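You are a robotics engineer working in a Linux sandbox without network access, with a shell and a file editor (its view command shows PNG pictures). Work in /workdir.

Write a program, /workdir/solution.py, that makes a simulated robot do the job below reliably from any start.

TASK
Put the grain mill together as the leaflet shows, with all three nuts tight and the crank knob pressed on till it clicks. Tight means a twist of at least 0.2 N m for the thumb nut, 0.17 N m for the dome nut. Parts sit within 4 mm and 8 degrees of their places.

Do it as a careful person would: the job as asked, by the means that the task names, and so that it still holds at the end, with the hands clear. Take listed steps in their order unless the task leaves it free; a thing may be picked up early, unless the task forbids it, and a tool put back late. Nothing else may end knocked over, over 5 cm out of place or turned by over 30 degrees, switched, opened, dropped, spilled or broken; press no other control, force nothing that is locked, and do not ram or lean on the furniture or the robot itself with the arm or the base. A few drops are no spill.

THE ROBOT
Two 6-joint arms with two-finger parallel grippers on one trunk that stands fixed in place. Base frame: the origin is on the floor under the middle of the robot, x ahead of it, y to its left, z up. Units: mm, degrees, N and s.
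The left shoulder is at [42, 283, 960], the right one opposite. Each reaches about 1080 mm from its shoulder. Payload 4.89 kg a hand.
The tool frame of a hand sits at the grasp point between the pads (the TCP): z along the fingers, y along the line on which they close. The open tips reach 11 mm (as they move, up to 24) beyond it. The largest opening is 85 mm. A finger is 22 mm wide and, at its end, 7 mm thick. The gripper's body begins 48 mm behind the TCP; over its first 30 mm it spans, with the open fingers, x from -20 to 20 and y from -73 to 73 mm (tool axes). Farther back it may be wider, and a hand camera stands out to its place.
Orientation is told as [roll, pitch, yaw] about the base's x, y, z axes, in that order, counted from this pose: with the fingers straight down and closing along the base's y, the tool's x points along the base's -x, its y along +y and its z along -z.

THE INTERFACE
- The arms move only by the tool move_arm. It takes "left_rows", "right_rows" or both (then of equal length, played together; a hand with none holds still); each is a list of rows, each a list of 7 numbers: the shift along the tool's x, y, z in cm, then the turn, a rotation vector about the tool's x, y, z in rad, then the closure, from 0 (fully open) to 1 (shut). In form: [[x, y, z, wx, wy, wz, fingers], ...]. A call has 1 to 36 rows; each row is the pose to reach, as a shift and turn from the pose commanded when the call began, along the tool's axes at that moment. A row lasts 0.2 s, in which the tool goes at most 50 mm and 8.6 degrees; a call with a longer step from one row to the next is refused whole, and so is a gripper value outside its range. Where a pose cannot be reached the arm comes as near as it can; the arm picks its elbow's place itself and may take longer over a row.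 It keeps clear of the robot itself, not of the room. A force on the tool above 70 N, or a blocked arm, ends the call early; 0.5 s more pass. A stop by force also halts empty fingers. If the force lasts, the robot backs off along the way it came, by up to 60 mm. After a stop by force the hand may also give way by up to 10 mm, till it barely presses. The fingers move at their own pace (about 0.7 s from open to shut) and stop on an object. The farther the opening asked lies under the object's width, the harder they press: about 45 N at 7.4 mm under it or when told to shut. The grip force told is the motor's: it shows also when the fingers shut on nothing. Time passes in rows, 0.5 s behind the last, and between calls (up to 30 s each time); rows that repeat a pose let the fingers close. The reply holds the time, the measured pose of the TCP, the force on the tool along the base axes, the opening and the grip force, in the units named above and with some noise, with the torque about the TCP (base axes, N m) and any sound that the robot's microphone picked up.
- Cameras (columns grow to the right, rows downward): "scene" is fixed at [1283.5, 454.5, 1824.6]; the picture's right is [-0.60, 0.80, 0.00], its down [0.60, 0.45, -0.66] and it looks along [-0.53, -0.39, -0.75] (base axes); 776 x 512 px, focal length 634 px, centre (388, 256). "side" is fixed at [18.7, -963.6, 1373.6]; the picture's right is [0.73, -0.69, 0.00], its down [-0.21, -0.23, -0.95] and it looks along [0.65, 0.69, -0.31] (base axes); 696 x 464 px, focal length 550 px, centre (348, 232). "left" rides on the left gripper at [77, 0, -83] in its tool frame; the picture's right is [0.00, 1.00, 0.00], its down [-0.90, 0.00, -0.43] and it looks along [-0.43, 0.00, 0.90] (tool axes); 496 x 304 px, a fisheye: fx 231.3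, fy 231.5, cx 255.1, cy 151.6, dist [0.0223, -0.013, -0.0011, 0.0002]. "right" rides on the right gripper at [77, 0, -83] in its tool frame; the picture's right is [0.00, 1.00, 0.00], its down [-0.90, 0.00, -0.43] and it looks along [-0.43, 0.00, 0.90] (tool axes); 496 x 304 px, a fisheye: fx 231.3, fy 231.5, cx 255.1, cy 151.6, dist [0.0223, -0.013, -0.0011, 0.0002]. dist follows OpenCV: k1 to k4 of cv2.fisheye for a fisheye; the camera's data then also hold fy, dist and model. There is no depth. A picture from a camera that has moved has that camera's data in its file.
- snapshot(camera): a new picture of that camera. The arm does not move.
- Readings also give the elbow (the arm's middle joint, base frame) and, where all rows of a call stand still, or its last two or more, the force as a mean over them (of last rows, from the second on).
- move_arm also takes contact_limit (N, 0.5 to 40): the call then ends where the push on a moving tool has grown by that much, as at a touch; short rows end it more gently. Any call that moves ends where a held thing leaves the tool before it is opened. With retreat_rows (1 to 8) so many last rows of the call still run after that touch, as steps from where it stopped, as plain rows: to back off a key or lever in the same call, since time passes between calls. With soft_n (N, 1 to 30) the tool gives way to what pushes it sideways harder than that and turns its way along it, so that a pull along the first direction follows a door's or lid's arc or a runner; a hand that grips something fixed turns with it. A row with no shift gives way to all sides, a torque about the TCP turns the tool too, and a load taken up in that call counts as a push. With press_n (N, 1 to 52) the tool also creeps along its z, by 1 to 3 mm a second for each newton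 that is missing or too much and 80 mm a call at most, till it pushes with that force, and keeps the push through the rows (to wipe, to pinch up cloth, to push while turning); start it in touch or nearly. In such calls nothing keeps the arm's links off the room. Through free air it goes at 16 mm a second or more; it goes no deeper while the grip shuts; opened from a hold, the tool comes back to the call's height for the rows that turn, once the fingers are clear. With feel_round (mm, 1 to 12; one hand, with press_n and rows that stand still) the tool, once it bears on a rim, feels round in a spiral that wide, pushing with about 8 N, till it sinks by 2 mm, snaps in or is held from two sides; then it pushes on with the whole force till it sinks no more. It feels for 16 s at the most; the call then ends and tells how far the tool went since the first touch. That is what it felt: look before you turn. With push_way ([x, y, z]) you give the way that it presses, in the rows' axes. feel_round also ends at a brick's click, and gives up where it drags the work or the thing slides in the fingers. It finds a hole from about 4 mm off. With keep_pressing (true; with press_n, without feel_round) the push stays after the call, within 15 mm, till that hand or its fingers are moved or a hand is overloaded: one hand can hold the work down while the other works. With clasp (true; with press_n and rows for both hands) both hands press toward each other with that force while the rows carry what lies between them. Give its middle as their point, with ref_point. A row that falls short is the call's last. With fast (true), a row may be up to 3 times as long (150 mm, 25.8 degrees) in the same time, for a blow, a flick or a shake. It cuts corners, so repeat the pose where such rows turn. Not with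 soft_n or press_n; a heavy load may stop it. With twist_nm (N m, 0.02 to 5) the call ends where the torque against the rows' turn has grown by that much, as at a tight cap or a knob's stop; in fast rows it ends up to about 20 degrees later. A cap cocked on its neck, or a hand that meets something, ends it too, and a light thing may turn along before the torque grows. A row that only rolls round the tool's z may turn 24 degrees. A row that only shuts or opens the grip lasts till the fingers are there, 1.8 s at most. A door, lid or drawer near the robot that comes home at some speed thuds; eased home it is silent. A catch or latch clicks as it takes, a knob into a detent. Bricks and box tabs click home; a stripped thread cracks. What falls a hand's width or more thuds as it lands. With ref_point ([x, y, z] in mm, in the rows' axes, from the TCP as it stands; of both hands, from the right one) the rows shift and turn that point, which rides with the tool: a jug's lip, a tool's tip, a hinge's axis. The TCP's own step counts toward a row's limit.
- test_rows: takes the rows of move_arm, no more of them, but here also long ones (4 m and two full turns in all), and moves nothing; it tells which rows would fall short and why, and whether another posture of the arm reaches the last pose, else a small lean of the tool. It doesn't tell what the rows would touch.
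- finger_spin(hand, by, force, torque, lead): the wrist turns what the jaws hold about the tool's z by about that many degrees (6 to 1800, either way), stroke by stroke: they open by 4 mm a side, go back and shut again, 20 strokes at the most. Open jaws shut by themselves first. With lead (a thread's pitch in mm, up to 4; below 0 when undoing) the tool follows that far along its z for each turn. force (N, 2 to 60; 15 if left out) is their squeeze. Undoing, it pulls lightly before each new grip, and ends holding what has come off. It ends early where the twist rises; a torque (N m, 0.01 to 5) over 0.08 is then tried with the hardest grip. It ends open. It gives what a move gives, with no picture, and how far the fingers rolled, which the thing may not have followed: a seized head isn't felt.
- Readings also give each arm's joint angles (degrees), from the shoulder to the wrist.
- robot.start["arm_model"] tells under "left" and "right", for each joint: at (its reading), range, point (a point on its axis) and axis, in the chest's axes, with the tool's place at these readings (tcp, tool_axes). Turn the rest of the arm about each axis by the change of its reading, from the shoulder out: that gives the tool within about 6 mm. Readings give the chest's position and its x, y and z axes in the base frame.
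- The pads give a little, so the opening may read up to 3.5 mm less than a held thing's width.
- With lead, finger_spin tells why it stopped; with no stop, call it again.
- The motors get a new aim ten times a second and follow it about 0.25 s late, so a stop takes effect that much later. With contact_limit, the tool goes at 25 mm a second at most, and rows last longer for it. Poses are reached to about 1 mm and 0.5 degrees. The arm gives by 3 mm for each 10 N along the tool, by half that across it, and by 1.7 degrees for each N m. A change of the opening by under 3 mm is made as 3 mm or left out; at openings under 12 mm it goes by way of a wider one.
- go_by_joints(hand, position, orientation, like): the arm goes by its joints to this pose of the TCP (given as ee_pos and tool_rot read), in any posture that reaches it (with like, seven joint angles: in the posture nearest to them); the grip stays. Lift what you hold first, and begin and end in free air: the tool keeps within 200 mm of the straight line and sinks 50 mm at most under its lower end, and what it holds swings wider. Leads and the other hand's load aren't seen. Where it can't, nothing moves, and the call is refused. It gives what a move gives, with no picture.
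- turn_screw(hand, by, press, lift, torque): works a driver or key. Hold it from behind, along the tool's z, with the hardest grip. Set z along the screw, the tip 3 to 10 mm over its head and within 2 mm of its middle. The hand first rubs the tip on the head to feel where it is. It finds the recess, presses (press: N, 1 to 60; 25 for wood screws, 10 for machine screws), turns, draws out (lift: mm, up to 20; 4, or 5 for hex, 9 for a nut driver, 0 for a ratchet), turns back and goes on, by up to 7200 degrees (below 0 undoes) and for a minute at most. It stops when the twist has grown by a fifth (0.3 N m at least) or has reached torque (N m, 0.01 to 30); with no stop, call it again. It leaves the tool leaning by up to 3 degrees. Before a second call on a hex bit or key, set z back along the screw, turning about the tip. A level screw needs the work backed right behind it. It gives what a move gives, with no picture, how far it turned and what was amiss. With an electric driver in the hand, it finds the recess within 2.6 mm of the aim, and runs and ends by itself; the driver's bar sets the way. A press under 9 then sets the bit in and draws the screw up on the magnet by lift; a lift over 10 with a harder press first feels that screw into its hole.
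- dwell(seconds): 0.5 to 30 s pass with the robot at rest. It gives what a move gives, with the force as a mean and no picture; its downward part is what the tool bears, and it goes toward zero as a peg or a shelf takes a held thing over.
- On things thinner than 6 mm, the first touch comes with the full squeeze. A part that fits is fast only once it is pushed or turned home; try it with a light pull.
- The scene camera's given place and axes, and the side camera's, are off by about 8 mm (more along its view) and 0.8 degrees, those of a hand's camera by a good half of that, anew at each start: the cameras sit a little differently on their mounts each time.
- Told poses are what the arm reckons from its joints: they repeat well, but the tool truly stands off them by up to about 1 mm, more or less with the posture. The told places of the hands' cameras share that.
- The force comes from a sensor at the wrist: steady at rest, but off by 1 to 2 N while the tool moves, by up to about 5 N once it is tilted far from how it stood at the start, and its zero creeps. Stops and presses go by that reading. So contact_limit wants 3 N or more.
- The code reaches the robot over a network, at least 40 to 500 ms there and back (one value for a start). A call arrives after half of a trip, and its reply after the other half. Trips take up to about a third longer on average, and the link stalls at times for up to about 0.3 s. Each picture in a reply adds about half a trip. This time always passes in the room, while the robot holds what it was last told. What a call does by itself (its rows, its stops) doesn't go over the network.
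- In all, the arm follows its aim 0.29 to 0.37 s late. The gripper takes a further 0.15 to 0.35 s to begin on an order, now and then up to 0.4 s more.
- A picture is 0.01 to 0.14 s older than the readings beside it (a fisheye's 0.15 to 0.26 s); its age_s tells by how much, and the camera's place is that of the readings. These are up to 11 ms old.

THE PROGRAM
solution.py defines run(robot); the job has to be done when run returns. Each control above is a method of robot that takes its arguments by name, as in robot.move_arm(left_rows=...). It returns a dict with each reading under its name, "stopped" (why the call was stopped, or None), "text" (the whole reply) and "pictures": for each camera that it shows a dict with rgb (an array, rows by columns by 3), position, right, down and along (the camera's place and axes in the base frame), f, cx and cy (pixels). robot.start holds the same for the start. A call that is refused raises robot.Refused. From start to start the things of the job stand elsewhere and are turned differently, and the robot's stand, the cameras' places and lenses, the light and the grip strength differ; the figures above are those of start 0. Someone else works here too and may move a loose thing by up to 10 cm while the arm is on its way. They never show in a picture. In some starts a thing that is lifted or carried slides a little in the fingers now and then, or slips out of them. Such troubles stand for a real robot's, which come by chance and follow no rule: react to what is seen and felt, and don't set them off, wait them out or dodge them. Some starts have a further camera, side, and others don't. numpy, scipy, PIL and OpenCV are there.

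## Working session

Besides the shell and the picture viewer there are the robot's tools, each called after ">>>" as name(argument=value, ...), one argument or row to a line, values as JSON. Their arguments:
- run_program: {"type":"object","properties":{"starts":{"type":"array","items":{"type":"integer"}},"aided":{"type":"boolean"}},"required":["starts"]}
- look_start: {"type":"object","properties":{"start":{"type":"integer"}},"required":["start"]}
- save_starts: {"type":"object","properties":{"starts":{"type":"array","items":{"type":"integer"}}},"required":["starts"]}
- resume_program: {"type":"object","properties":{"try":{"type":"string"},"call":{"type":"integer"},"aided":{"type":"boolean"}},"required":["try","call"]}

Start 0 reads:
time_s: 0.0
left_ee_pos: [514.0, 223.9, 1197.1]
left_tool_rot: [0.0, 0.0, 0.0]
left_force: [0.0, 0.0, 0.0]
left_moment: [0.0, 0.0, 0.0]
left_opening: 85.3
left_grasp_force: 0.0
left_joint angles: [7.6, -1.7, 0.0, 83.7, 82.0, 90.0, 7.7]
left_elbow: [47.3, 415.0, 1385.1]
right_ee_pos: [530.1, -180.3, 1193.5]
right_tool_rot: [-0.1, 0.0, 0.1]
right_force: [0.0, 0.0, 0.0]
right_moment: [0.0, 0.0, 0.0]
right_opening: 85.3
right_grasp_force: 0.1
right_joint angles: [12.4, 3.0, 0.0, 79.5, 82.5, 90.0, 12.2]
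right_elbow: [80.0, -407.9, 1383.9]
chest position: [0.0, 0.1, 959.8]
chest axes: [[1.0, -0.0002, 0.0], [0.0002, 1.0, 0.0], [0.0, 0.0, 1.0]]
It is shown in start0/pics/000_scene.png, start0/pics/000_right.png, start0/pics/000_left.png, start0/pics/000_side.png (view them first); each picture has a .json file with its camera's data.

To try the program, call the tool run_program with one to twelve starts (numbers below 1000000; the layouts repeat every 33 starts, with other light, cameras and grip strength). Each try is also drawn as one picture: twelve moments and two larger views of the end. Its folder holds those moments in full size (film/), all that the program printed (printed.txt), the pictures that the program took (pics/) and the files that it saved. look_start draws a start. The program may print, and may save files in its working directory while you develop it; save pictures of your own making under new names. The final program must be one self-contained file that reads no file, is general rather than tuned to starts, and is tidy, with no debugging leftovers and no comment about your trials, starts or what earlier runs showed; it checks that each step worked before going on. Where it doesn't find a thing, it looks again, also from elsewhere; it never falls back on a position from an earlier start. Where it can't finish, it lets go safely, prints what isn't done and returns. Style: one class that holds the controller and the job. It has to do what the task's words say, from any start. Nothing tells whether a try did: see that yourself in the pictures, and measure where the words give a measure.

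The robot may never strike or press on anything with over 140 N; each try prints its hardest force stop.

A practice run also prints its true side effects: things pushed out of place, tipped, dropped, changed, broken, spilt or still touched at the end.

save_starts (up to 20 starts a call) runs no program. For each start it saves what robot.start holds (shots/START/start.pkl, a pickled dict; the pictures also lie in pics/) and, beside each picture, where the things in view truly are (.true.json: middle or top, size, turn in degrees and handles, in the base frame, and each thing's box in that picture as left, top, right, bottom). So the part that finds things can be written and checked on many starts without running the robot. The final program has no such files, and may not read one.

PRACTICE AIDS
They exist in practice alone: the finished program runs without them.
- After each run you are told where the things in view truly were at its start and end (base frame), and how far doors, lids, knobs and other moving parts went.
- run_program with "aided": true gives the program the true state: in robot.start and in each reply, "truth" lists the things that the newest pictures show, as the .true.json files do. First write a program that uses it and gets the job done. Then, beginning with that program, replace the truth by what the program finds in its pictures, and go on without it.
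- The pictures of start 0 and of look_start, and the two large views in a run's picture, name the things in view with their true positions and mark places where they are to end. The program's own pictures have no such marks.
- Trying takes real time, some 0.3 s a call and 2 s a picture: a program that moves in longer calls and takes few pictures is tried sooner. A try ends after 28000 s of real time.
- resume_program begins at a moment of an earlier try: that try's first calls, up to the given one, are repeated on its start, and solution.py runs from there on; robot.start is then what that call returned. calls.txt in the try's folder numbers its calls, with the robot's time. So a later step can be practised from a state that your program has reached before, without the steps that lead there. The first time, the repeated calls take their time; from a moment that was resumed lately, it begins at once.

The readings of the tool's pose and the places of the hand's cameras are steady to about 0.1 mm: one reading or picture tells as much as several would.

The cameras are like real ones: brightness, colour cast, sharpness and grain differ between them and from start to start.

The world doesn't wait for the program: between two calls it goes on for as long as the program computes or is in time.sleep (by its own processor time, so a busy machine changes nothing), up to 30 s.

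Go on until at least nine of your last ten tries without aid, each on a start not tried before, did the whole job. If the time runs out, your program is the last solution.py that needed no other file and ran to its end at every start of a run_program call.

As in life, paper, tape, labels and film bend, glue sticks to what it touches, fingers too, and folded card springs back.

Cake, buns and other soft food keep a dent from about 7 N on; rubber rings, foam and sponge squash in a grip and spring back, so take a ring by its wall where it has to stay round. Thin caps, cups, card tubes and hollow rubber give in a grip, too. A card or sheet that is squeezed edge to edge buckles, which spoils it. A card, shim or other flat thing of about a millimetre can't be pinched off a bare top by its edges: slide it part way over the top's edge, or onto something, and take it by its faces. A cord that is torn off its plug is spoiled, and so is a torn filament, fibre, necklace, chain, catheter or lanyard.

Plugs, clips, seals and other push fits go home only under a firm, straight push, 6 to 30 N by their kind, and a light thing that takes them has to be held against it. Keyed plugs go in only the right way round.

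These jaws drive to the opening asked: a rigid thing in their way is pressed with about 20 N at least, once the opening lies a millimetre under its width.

```bash
cd /workdir; ls -laR . | head -60; cat start0/pics/*.json; nproc; free -g; python3 -c "import cv2, scipy, numpy; print(cv2.__version__, scipy.__version__, numpy.__version__)"
```

```text
.:
total 16
drwxr-xr-x  4 agent agent 4096 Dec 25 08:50 .
drwxr-xr-x 22 root  root  4096 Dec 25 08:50 ..
drwxr-xr-x  2 agent agent 4096 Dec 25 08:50 pics
drwxr-xr-x  3 agent agent 4096 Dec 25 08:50 start0

./pics:
total 8
drwxr-xr-x 2 agent agent 4096 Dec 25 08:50 .
drwxr-xr-x 4 agent agent 4096 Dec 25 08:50 ..

./start0:
total 12
drwxr-xr-x 3 agent agent 4096 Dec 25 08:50 .
drwxr-xr-x 4 agent agent 4096 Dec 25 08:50 ..
drwxr-xr-x 2 agent agent 4096 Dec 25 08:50 pics

./start0/pics:
total 1692
drwxr-xr-x 2 agent agent   4096 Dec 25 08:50 .
drwxr-xr-x 3 agent agent   4096 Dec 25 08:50 ..
-rw-r--r-- 1 agent agent    270 Jan  1  1970 000_left.json
-rw-r--r-- 1 agent agent 240989 Jan  1  1970 000_left.png
-rw-r--r-- 1 agent agent    267 Jan  1  1970 000_right.json
-rw-r--r-- 1 agent agent 226260 Jan  1  1970 000_right.png
-rw-r--r-- 1 agent agent    195 Jan  1  1970 000_scene.json
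-rw-r--r-- 1 agent agent 650429 Jan  1  1970 000_scene.png
-rw-r--r-- 1 agent agent    195 Jan  1  1970 000_side.json
-rw-r--r-- 1 agent agent 582454 Jan  1  1970 000_side.png
{"position": [437.9, 223.7, 1281.4], "right": [-0.0006, 1.0, -0.0013], "down": [0.9029, 0.0012, 0.4299], "along": [0.4299, -0.001, -0.9029], "f": 231.3, "cx": 255.1, "cy": 151.6, "fy": 231.5, "dist": [0.0223, -0.013, -0.0011, 0.0002], "model": "fisheye", "age_s": 0.197}{"position": [453.6, -180.2, 1276.2], "right": [-0.0023, 1.0, -0.0025], "down": [0.9028, 0.0032, 0.43], "along": [0.43, -0.0012, -0.9028], "f": 231.3, "cx": 255.1, "cy": 151.6, "fy": 231.5, "dist": [0.0223, -0.013, -0.0011, 0.0002], "model": "fisheye", "age_s": 0.18}{"position": [1283.5, 454.5, 1824.6], "right": [-0.5957, 0.8032, 0.0], "down": [0.602, 0.4465, -0.662], "along": [-0.5317, -0.3944, -0.7495], "f": 634.4, "cx": 388.0, "cy": 256.0, "age_s": 0.022}{"position": [18.7, -963.6, 1373.6], "right": [0.7273, -0.6863, 0.0], "down": [-0.2132, -0.226, -0.9505], "along": [0.6523, 0.6914, -0.3107], "f": 549.7, "cx": 348.0, "cy": 232.0, "age_s": 0.044}2
               total        used        free      shared  buff/cache   available
Mem:               3           0           3           0           0           3
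Swap:              0           0           0
4.12.0 1.16.1 2.3.5
```

View /workdir/start0/pics/000_scene.png

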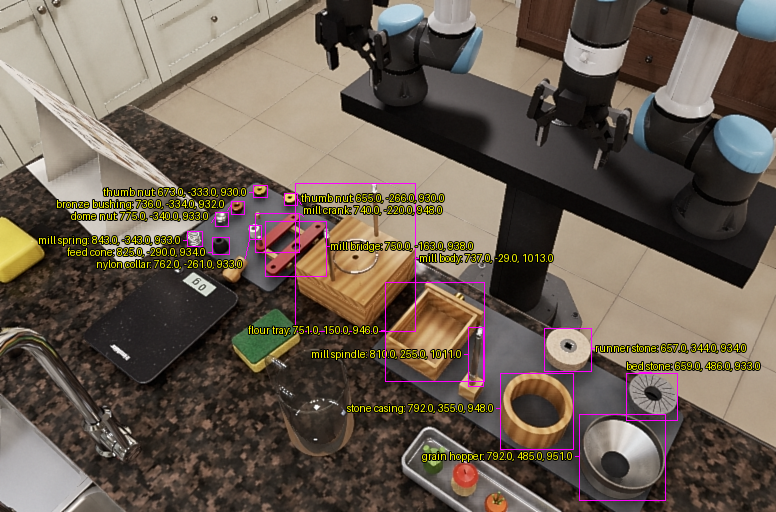

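View /workdir/start0/pics/000_right.png

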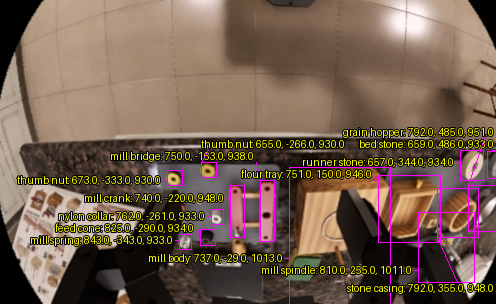

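View /workdir/start0/pics/000_left.png

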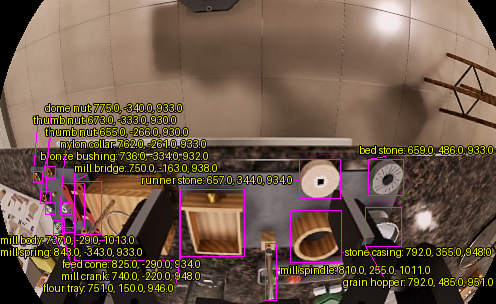

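View /workdir/start0/pics/000_side.png

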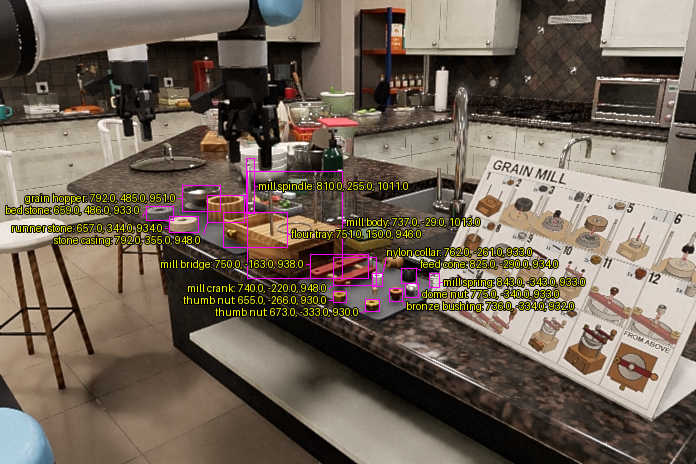

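>>> save_starts(
  starts=[0,1,2,3,4,5,6,7,8,9,10,11],
)

```text
shots/0: start.pkl, pics/000_scene.true.json, pics/000_right.true.json, pics/000_left.true.json, pics/000_side.true.json
shots/1: start.pkl, pics/000_scene.true.json, pics/000_right.true.json, pics/000_left.true.json, pics/000_side.true.json
shots/2: start.pkl, pics/000_scene.true.json, pics/000_right.true.json, pics/000_left.true.json, pics/000_side.true.json
shots/3: start.pkl, pics/000_scene.true.json, pics/000_right.true.json, pics/000_left.true.json, pics/000_side.true.json
shots/4: start.pkl, pics/000_scene.true.json, pics/000_right.true.json, pics/000_left.true.json, pics/000_side.true.json
shots/5: start.pkl, pics/000_scene.true.json, pics/000_right.true.json, pics/000_left.true.json, pics/000_side.true.json
shots/6: start.pkl, pics/000_scene.true.json, pics/000_right.true.json, pics/000_left.true.json, pics/000_side.true.json
shots/7: start.pkl, pics/000_scene.true.json, pics/000_right.true.json, pics/000_left.true.json, pics/000_side.true.json
shots/8: start.pkl, pics/000_scene.true.json, pics/000_right.true.json, pics/000_left.true.json, pics/000_side.true.json
shots/9: start.pkl, pics/000_scene.true.json, pics/000_right.true.json, pics/000_left.true.json, pics/000_side.true.json
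shots/10: start.pkl, pics/000_scene.true.json, pics/000_right.true.json, pics/000_left.true.json, pics/000_side.true.json
shots/11: start.pkl, pics/000_scene.true.json, pics/000_right.true.json, pics/000_left.true.json, pics/000_side.true.json
```

```bash
cd /workdir; ls shots/0/pics; cat shots/0/pics/000_scene.true.json; echo; cat shots/0/pics/000_side.true.json | head -c 1500; python3 -c "
import pickle
s=pickle.load(open('shots/0/start.pkl','rb'))
for k,v in s.items():
    if k=='pictures':
        for c,p in v.items(): print(c,{a:(b.shape if hasattr(b,'shape') else b) for a,b in p.items()})
    else: print(k,v)
"
```

```text
000_left.json
000_left.png
000_left.true.json
000_right.json
000_right.png
000_right.true.json
000_scene.json
000_scene.png
000_scene.true.json
000_side.json
000_side.png
000_side.true.json
{"time_s": 0.0, "things": [{"name": "mill body", "centre": [737.0, -29.0, 1013.0], "size": [150.0, 150.0, 197.0], "yaw": 1.0, "tilt": 0, "foot_top_z": [915.0, 1112.0], "box": [295, 183, 415, 331]}, {"name": "bed stone", "centre": [659.0, 486.0, 933.0], "size": [70.0, 70.0, 20.0], "yaw": 51.0, "tilt": 0, "foot_top_z": [923.0, 943.0], "box": [626, 373, 677, 420]}, {"name": "mill spring", "centre": [843.0, -343.0, 933.0], "size": [24.0, 24.0, 20.0], "yaw": 118.0, "tilt": 0, "foot_top_z": [923.0, 943.0], "box": [187, 231, 202, 246]}, {"name": "runner stone", "centre": [657.0, 344.0, 934.0], "size": [70.0, 70.0, 22.0], "yaw": -176.0, "tilt": 0, "foot_top_z": [923.0, 945.0], "box": [544, 328, 591, 371]}, {"name": "mill spindle", "centre": [810.0, 255.0, 1011.0], "size": [11.0, 11.0, 177.0], "yaw": -90.0, "tilt": 0, "foot_top_z": [923.0, 1100.0], "box": [468, 327, 483, 386]}, {"name": "feed cone", "centre": [825.0, -290.0, 934.0], "size": [30.0, 30.0, 22.0], "yaw":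 -90.0, "tilt": 0, "foot_top_z": [923.0, 945.0], "box": [212, 237, 229, 254]}, {"name": "stone casing", "centre": [792.0, 355.0, 948.0], "size": [100.0, 100.0, 50.0], "yaw": -90.0, "tilt": 0, "foot_top_z": [923.0, 973.0], "box": [500, 373, 573, 449]}, {"name": "grain hopper", "centre": [792.0, 485.0, 951.0], "size": [108.0, 108.0, 57.0], "yaw": -90.0, "tilt": 0, "foot_top_z": [923.0, 980.0], "box": [579, 414, 665, 500]}, {"name": "mill bridge", "centre": [750.0, -163.0, 938.0], "size": [150.0, 26.0, 10.0], "yaw": 0.0, "tilt": 0, "foot_top_z": [933.0, 943.0], "box": [265, 221, 326, 276]}, {"name": "bronze bushing", "centre": [736.0, -334.0, 932.0], "size": [24.0, 24.0, 19.0], "yaw": 94.0, "tilt": 0, "foot_top_z": [923.0, 942.0], "box": [231, 201, 244, 214]}, {"name": "nylon collar", "centre": [762.0, -261.0, 933.0], "size": [20.0, 20.0, 20.0], "yaw": 162.0, "tilt": 0, "foot_top_z": [923.0, 942.0], "box": [249, 225, 261, 239]}, {"name": "mill crank", "centre": [740.0, -220.0, 948.0], "size": [112.0, 22.0, 30.0], "yaw": 0.0, "tilt": 0, "foot_top_z": [933.0, 963.0], "box": [255, 213, 299, 252]}, {"name": "flour tray", "centre": [751.0, 150.0, 946.0], "size": [112.0, 153.0, 46.0], "yaw": -90.0, "tilt": 0, "foot_top_z": [923.0, 969.0], "box": [385, 282, 484, 381]}, {"name": "thumb nut", "centre": [655.0, -266.0, 930.0], "size": [26.0, 26.0, 15.0], "yaw": 89.0, "tilt": 0, "foot_top_z": [923.0, 938.0], "box": [284, 193, 297, 205]}, {"name": "thumb nut", "centre": [673.0, -333.0, 930.0], "size": [26.0, 26.0, 15.0], "yaw": 11.0, "tilt": 0, "foot_top_z": [923.0, 938.0], "box": [253, 185, 267, 197]}, {"name": "dome nut", "centre": [775.0, -340.0, 933.0], "size": [24.0, 24.0, 21.0], "yaw": -90.0, "tilt": 0, "foot_top_z": [923.0, 944.0], "box": [215, 212, 228, 226]}]}
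{"time_s": 0.0, "things": [{"name": "mill body", "centre": [737.0, -29.0, 1013.0], "size": [150.0, 150.0, 197.0], "yaw": 1.0, "tilt": 0, "foot_top_z": [915.0, 1112.0], "box": [247, 171, 342, 278]}, {"name": "bed stone", "centre": [659.0, 486.0, 933.0], "size": [70.0, 70.0, 20.0], "yaw": 51.0, "tilt": 0, "foot_top_z": [923.0, 943.0], "box": [146, 206, 173, 220]}, {"name": "mill spring", "centre": [843.0, -343.0, 933.0], "size": [24.0, 24.0, 20.0], "yaw": 118.0, "tilt": 0, "foot_top_z": [923.0, 943.0], "box": [429, 273, 439, 287]}, {"name": "runner stone", "centre": [657.0, 344.0, 934.0], "size": [70.0, 70.0, 22.0], "yaw": -176.0, "tilt": 0, "foot_top_z": [923.0, 945.0], "box": [169, 216, 198, 232]}, {"name": "mill spindle", "centre": [810.0, 255.0, 1011.0], "size": [11.0, 11.0, 177.0], "yaw": -90.0, "tilt": 0, "foot_top_z": [923.0, 1100.0], "box": [246, 158, 254, 213]}, {"name": "feed cone", "centre": [825.0, -290.0, 934.0], "size": [30.0, 30.0, 22.0], "yaw": -90.0, "tilt": 0, "foot_top_z": [923.0, 945.0], "box": [401, 268, 416, 283]}, {"name": "stone casing", "centre": [792.0, 355.0, 948.0], "size": [100.0, 100.0, 50.0], "yaw": -90.0, "tilt": 0, "foot_top_z": [923.0, 973.0], "box": [207, 195, 244, 222]}, {"name": "grain hopper", "centre": [792.0, 485.0, 951.0], "size": [108.0, 108.0, 57.0], "yaw": -90.0, "tilt": 0, "foot_top_z": [923.0, 980.0], "box": [182, 185, 220, 211]}, {"name": "mill bridge", "centre": [750.0, -163.0, 938.0], "size": [150.0, 26.0, 10.0], "yaw": 0.0, "tilstopped None
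text time_s: 0.0
left_ee_pos: [514.0, 223.9, 1197.1]
left_tool_rot: [0.0, 0.0, 0.0]
left_force: [0.0, 0.0, 0.0]
left_moment: [0.0, 0.0, 0.0]
left_opening: 85.3
left_grasp_force: 0.0
left_joint angles: [7.6, -1.7, 0.0, 83.7, 82.0, 90.0, 7.7]
left_elbow: [47.3, 415.0, 1385.1]
right_ee_pos: [530.1, -180.3, 1193.5]
right_tool_rot: [-0.1, 0.0, 0.1]
right_force: [0.0, 0.0, 0.0]
right_moment: [0.0, 0.0, 0.0]
right_opening: 85.3
right_grasp_force: 0.1
right_joint angles: [12.4, 3.0, 0.0, 79.5, 82.5, 90.0, 12.2]
right_elbow: [80.0, -407.9, 1383.9]
chest position: [0.0, 0.1, 959.8]
chest axes: [[1.0, -0.0002, 0.0], [0.0002, 1.0, 0.0], [0.0, 0.0, 1.0]]
time_s 0.0
left_ee_pos [514.0, 223.9, 1197.1]
left_tool_rot [0.0, 0.0, 0.0]
left_force [0.0, 0.0, 0.0]
left_moment [0.0, 0.0, 0.0]
left_opening 85.3
left_grasp_force 0.0
left_joint angles [7.6, -1.7, 0.0, 83.7, 82.0, 90.0, 7.7]
left_elbow [47.3, 415.0, 1385.1]
right_ee_pos [530.1, -180.3, 1193.5]
right_tool_rot [-0.1, 0.0, 0.1]
right_force [0.0, 0.0, 0.0]
right_moment [0.0, 0.0, 0.0]
right_opening 85.3
right_grasp_force 0.1
right_joint angles [12.4, 3.0, 0.0, 79.5, 82.5, 90.0, 12.2]
right_elbow [80.0, -407.9, 1383.9]
chest position [0.0, 0.1, 959.8]
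chest axes [[1.0, -0.0002, 0.0], [0.0002, 1.0, 0.0], [0.0, 0.0, 1.0]]
scene {'position': (3,), 'right': (3,), 'down': (3,), 'along': (3,), 'f': 634.4, 'cx': 388.0, 'cy': 256.0, 'age_s': 0.022, 'rgb': (512, 776, 3)}
right {'position': (3,), 'right': (3,), 'down': (3,), 'along': (3,), 'f': 231.3, 'cx': 255.1, 'cy': 151.6, 'fy': 231.5, 'dist': (4,), 'model': 'fisheye', 'age_s': 0.18, 'rgb': (304, 496, 3)}
left {'position': (3,), 'right': (3,), 'down': (3,), 'along': (3,), 'f': 231.3, 'cx': 255.1, 'cy': 151.6, 'fy': 231.5, 'dist': (4,), 'model': 'fisheye', 'age_s': 0.197, 'rgb': (304, 496, 3)}
side {'position': (3,), 'right': (3,), 'down': (3,), 'along': (3,), 'f': 549.7, 'cx': 348.0, 'cy': 232.0, 'age_s': 0.044, 'rgb': (464, 696, 3)}
arm_model {'left': {'at': [7.62, -1.66, 0.0, 83.68, 82.03, 90.02, 7.66], 'range': [[-170.0, 170.0], [-95.0, 112.0], [0.0, 0.0], [2.0, 164.0], [-66.0, 273.0], [-170.0, 170.0], [-175.0, 175.0]], 'point': [[60.0, 420.0, 0.0], [41.7, 283.2, 0.0], [41.7, 283.2, 0.0], [46.9, 414.7, 424.8], [431.7, 363.2, 479.2], [414.8, 237.3, 479.2], [514.0, 224.1, 379.2]], 'axis': [[0.0, 0.0, -1.0], [0.1327, 0.9912, 0.0], [0.0, 0.0, 0.0], [0.1327, 0.9912, 0.0], [-0.1327, -0.9912, 0.0], [0.9912, -0.1327, 0.0002], [-0.0002, -0.0003, 1.0]], 'slides': [False, False, False, False, False, False, False], 'tcp': [514.0, 224.1, 237.2], 'tool_axes': [[-1.0, -0.0006, -0.0002], [-0.0006, 1.0, 0.0003], [0.0002, 0.0003, -1.0]]}, 'right': {'at': [12.35, 2.98, 0.0, 79.53, 82.49, 90.05, 12.22], 'range': [[-170.0, 170.0], [-95.0, 112.0], [0.0, 0.0], [2.0, 164.0], [-66.0, 273.0], [-170.0, 170.0], [-175.0, 175.0]], 'point': [[60.0, -420.0, 0.0], [30.5, -285.2, 0.0], [30.5, -285.2, 0.0], [80.1, -408.4, 424.4], [459.7, -325.3, 475.5], [432.6, -201.2, 475.5], [530.2, -179.9, 375.5]], 'axis':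 [[0.0, 0.0, 1.0], [-0.2139, 0.9768, 0.0], [0.0, 0.0, 0.0], [-0.2139, 0.9768, 0.0], [0.2139, -0.9768, 0.0], [-0.9768, -0.2139, 0.0003], [-0.0001, -0.0009, -1.0]], 'slides': [False, False, False, False, False, False, False], 'tcp': [530.2, -180.1, 233.5], 'tool_axes': [[-1.0, -0.0022, 0.0001], [-0.0022, 1.0, -0.0009], [-0.0001, -0.0009, -1.0]]}}
```

```bash
cd /workdir; python3 -c "
import cv2, numpy as np
ims=[cv2.imread(f'shots/{i}/pics/000_scene.png') for i in range(12)]
print([i.shape for i in ims])
ims=[cv2.resize(i,(776,512)) for i in ims]
cv2.imwrite('/tmp/m1.png', np.vstack([np.hstack(ims[0:2]),np.hstack(ims[2:4]),np.hstack(ims[4:6])]))
cv2.imwrite('/tmp/m2.png', np.vstack([np.hstack(ims[6:8]),np.hstack(ims[8:10]),np.hstack(ims[10:12])]))
s=cv2.imread('shots/0/pics/000_side.png')[140:430,430:696]
cv2.imwrite('/tmp/leaf.png', cv2.resize(s,None,fx=4,fy=4,interpolation=cv2.INTER_CUBIC))
"
```

```text
[(512, 776, 3), (512, 776, 3), (512, 776, 3), (512, 776, 3), (512, 776, 3), (512, 776, 3), (512, 776, 3), (512, 776, 3), (512, 776, 3), (512, 776, 3), (512, 776, 3), (512, 776, 3)]
```

View /tmp/m1.png

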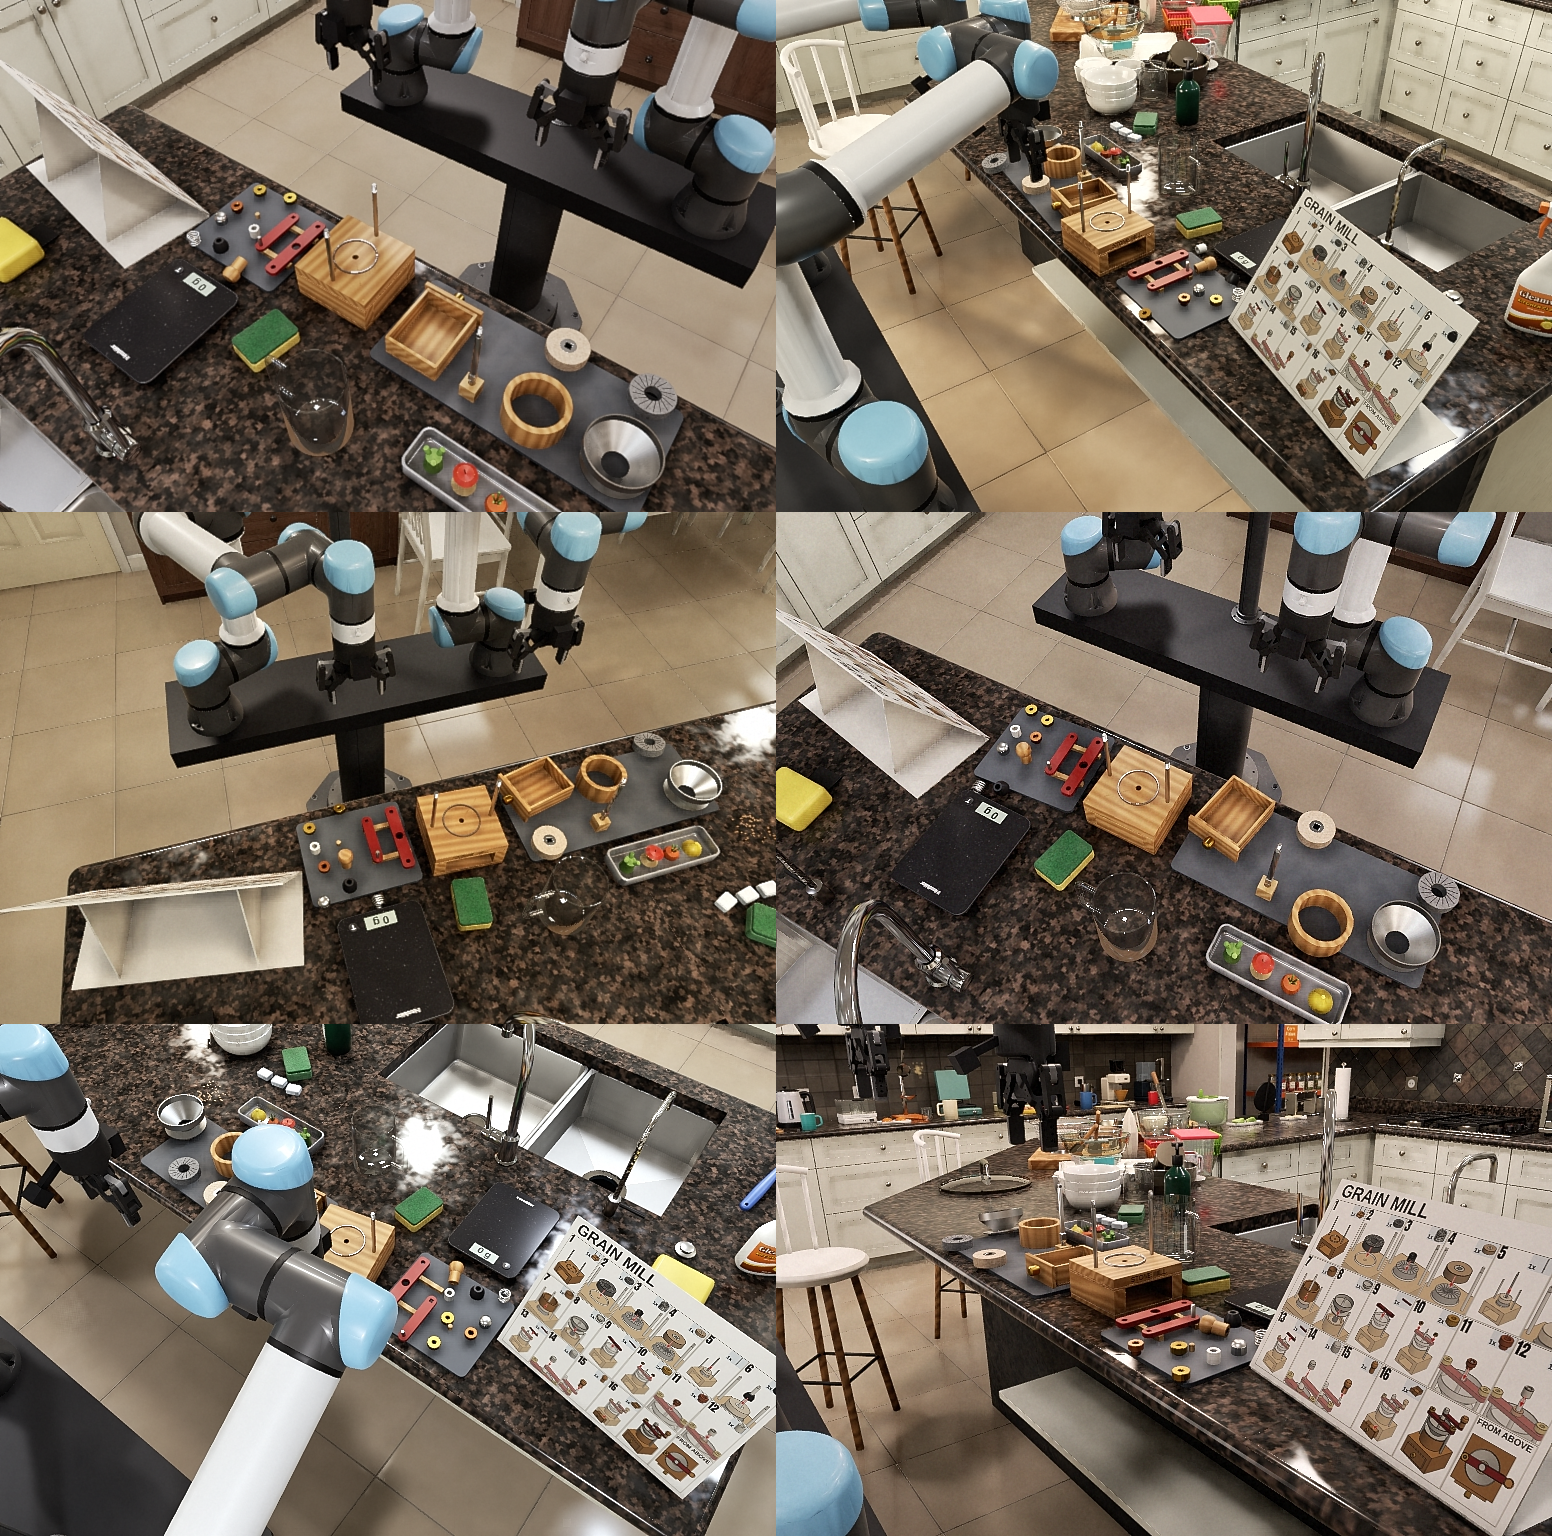

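View /tmp/leaf.png

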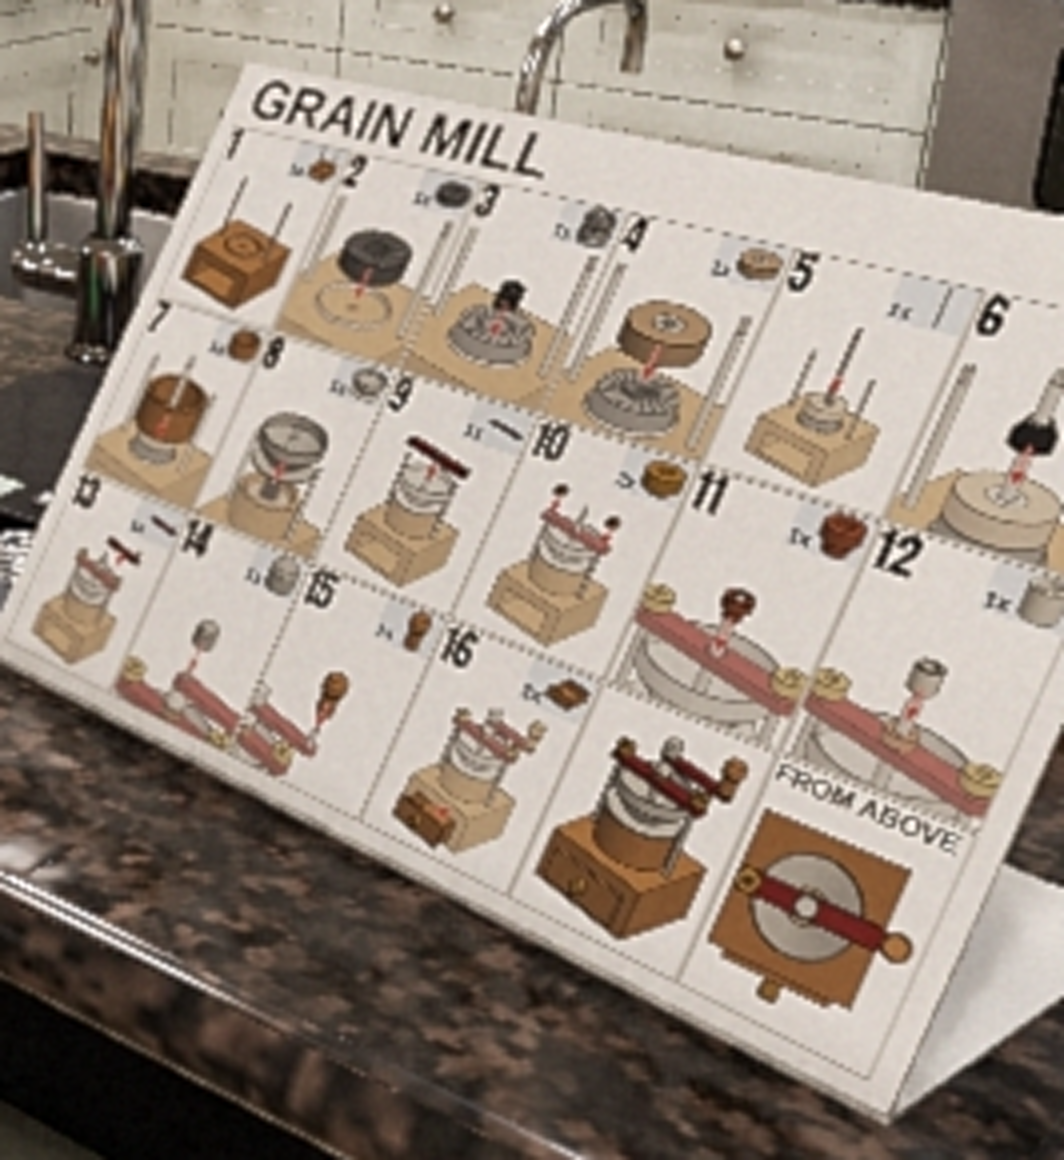

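>>> save_starts(
  starts=[12,13,14,15,16,17,18,19,20,21,22,23,24,25,26,27,28,29,30,31],
)

```text
shots/12: start.pkl, pics/000_scene.true.json, pics/000_right.true.json, pics/000_left.true.json, pics/000_side.true.json
shots/13: start.pkl, pics/000_scene.true.json, pics/000_right.true.json, pics/000_left.true.json, pics/000_side.true.json
shots/14: start.pkl, pics/000_scene.true.json, pics/000_right.true.json, pics/000_left.true.json, pics/000_side.true.json
shots/15: start.pkl, pics/000_scene.true.json, pics/000_right.true.json, pics/000_left.true.json, pics/000_side.true.json
shots/16: start.pkl, pics/000_scene.true.json, pics/000_right.true.json, pics/000_left.true.json, pics/000_side.true.json
shots/17: start.pkl, pics/000_scene.true.json, pics/000_right.true.json, pics/000_left.true.json, pics/000_side.true.json
shots/18: start.pkl, pics/000_scene.true.json, pics/000_right.true.json, pics/000_left.true.json, pics/000_side.true.json
shots/19: start.pkl, pics/000_scene.true.json, pics/000_right.true.json, pics/000_left.true.json, pics/000_side.true.json
shots/20: start.pkl, pics/000_scene.true.json, pics/000_right.true.json, pics/000_left.true.json, pics/000_side.true.json
shots/21: start.pkl, pics/000_scene.true.json, pics/000_right.true.json, pics/000_left.true.json, pics/000_side.true.json
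shots/22: start.pkl, pics/000_scene.true.json, pics/000_right.true.json, pics/000_left.true.json, pics/000_side.true.json
shots/23: start.pkl, pics/000_scene.true.json, pics/000_right.true.json, pics/000_left.true.json, pics/000_side.true.json
shots/24: start.pkl, pics/000_scene.true.json, pics/000_right.true.json, pics/000_left.true.json, pics/000_side.true.json
shots/25: start.pkl, pics/000_scene.true.json, pics/000_right.true.json, pics/000_left.true.json, pics/000_side.true.json
shots/26: start.pkl, pics/000_scene.true.json, pics/000_right.true.json, pics/000_left.true.json, pics/000_side.true.json
shots/27: start.pkl, pics/000_scene.true.json, pics/000_right.true.json, pics/000_left.true.json, pics/000_side.true.json
shots/28: start.pkl, pics/000_scene.true.json, pics/000_right.true.json, pics/000_left.true.json, pics/000_side.true.json
shots/29: start.pkl, pics/000_scene.true.json, pics/000_right.true.json, pics/000_left.true.json, pics/000_side.true.json
shots/30: start.pkl, pics/000_scene.true.json, pics/000_right.true.json, pics/000_left.true.json, pics/000_side.true.json
shots/31: start.pkl, pics/000_scene.true.json, pics/000_right.true.json, pics/000_left.true.json, pics/000_side.true.json
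```

>>> save_starts(
  starts=[32,33,34,35],
)

```text
shots/32: start.pkl, pics/000_scene.true.json, pics/000_right.true.json, pics/000_left.true.json, pics/000_side.true.json
shots/33: start.pkl, pics/000_scene.true.json, pics/000_right.true.json, pics/000_left.true.json, pics/000_side.true.json
shots/34: start.pkl, pics/000_scene.true.json, pics/000_right.true.json, pics/000_left.true.json, pics/000_side.true.json
shots/35: start.pkl, pics/000_scene.true.json, pics/000_right.true.json, pics/000_left.true.json, pics/000_side.true.json
```

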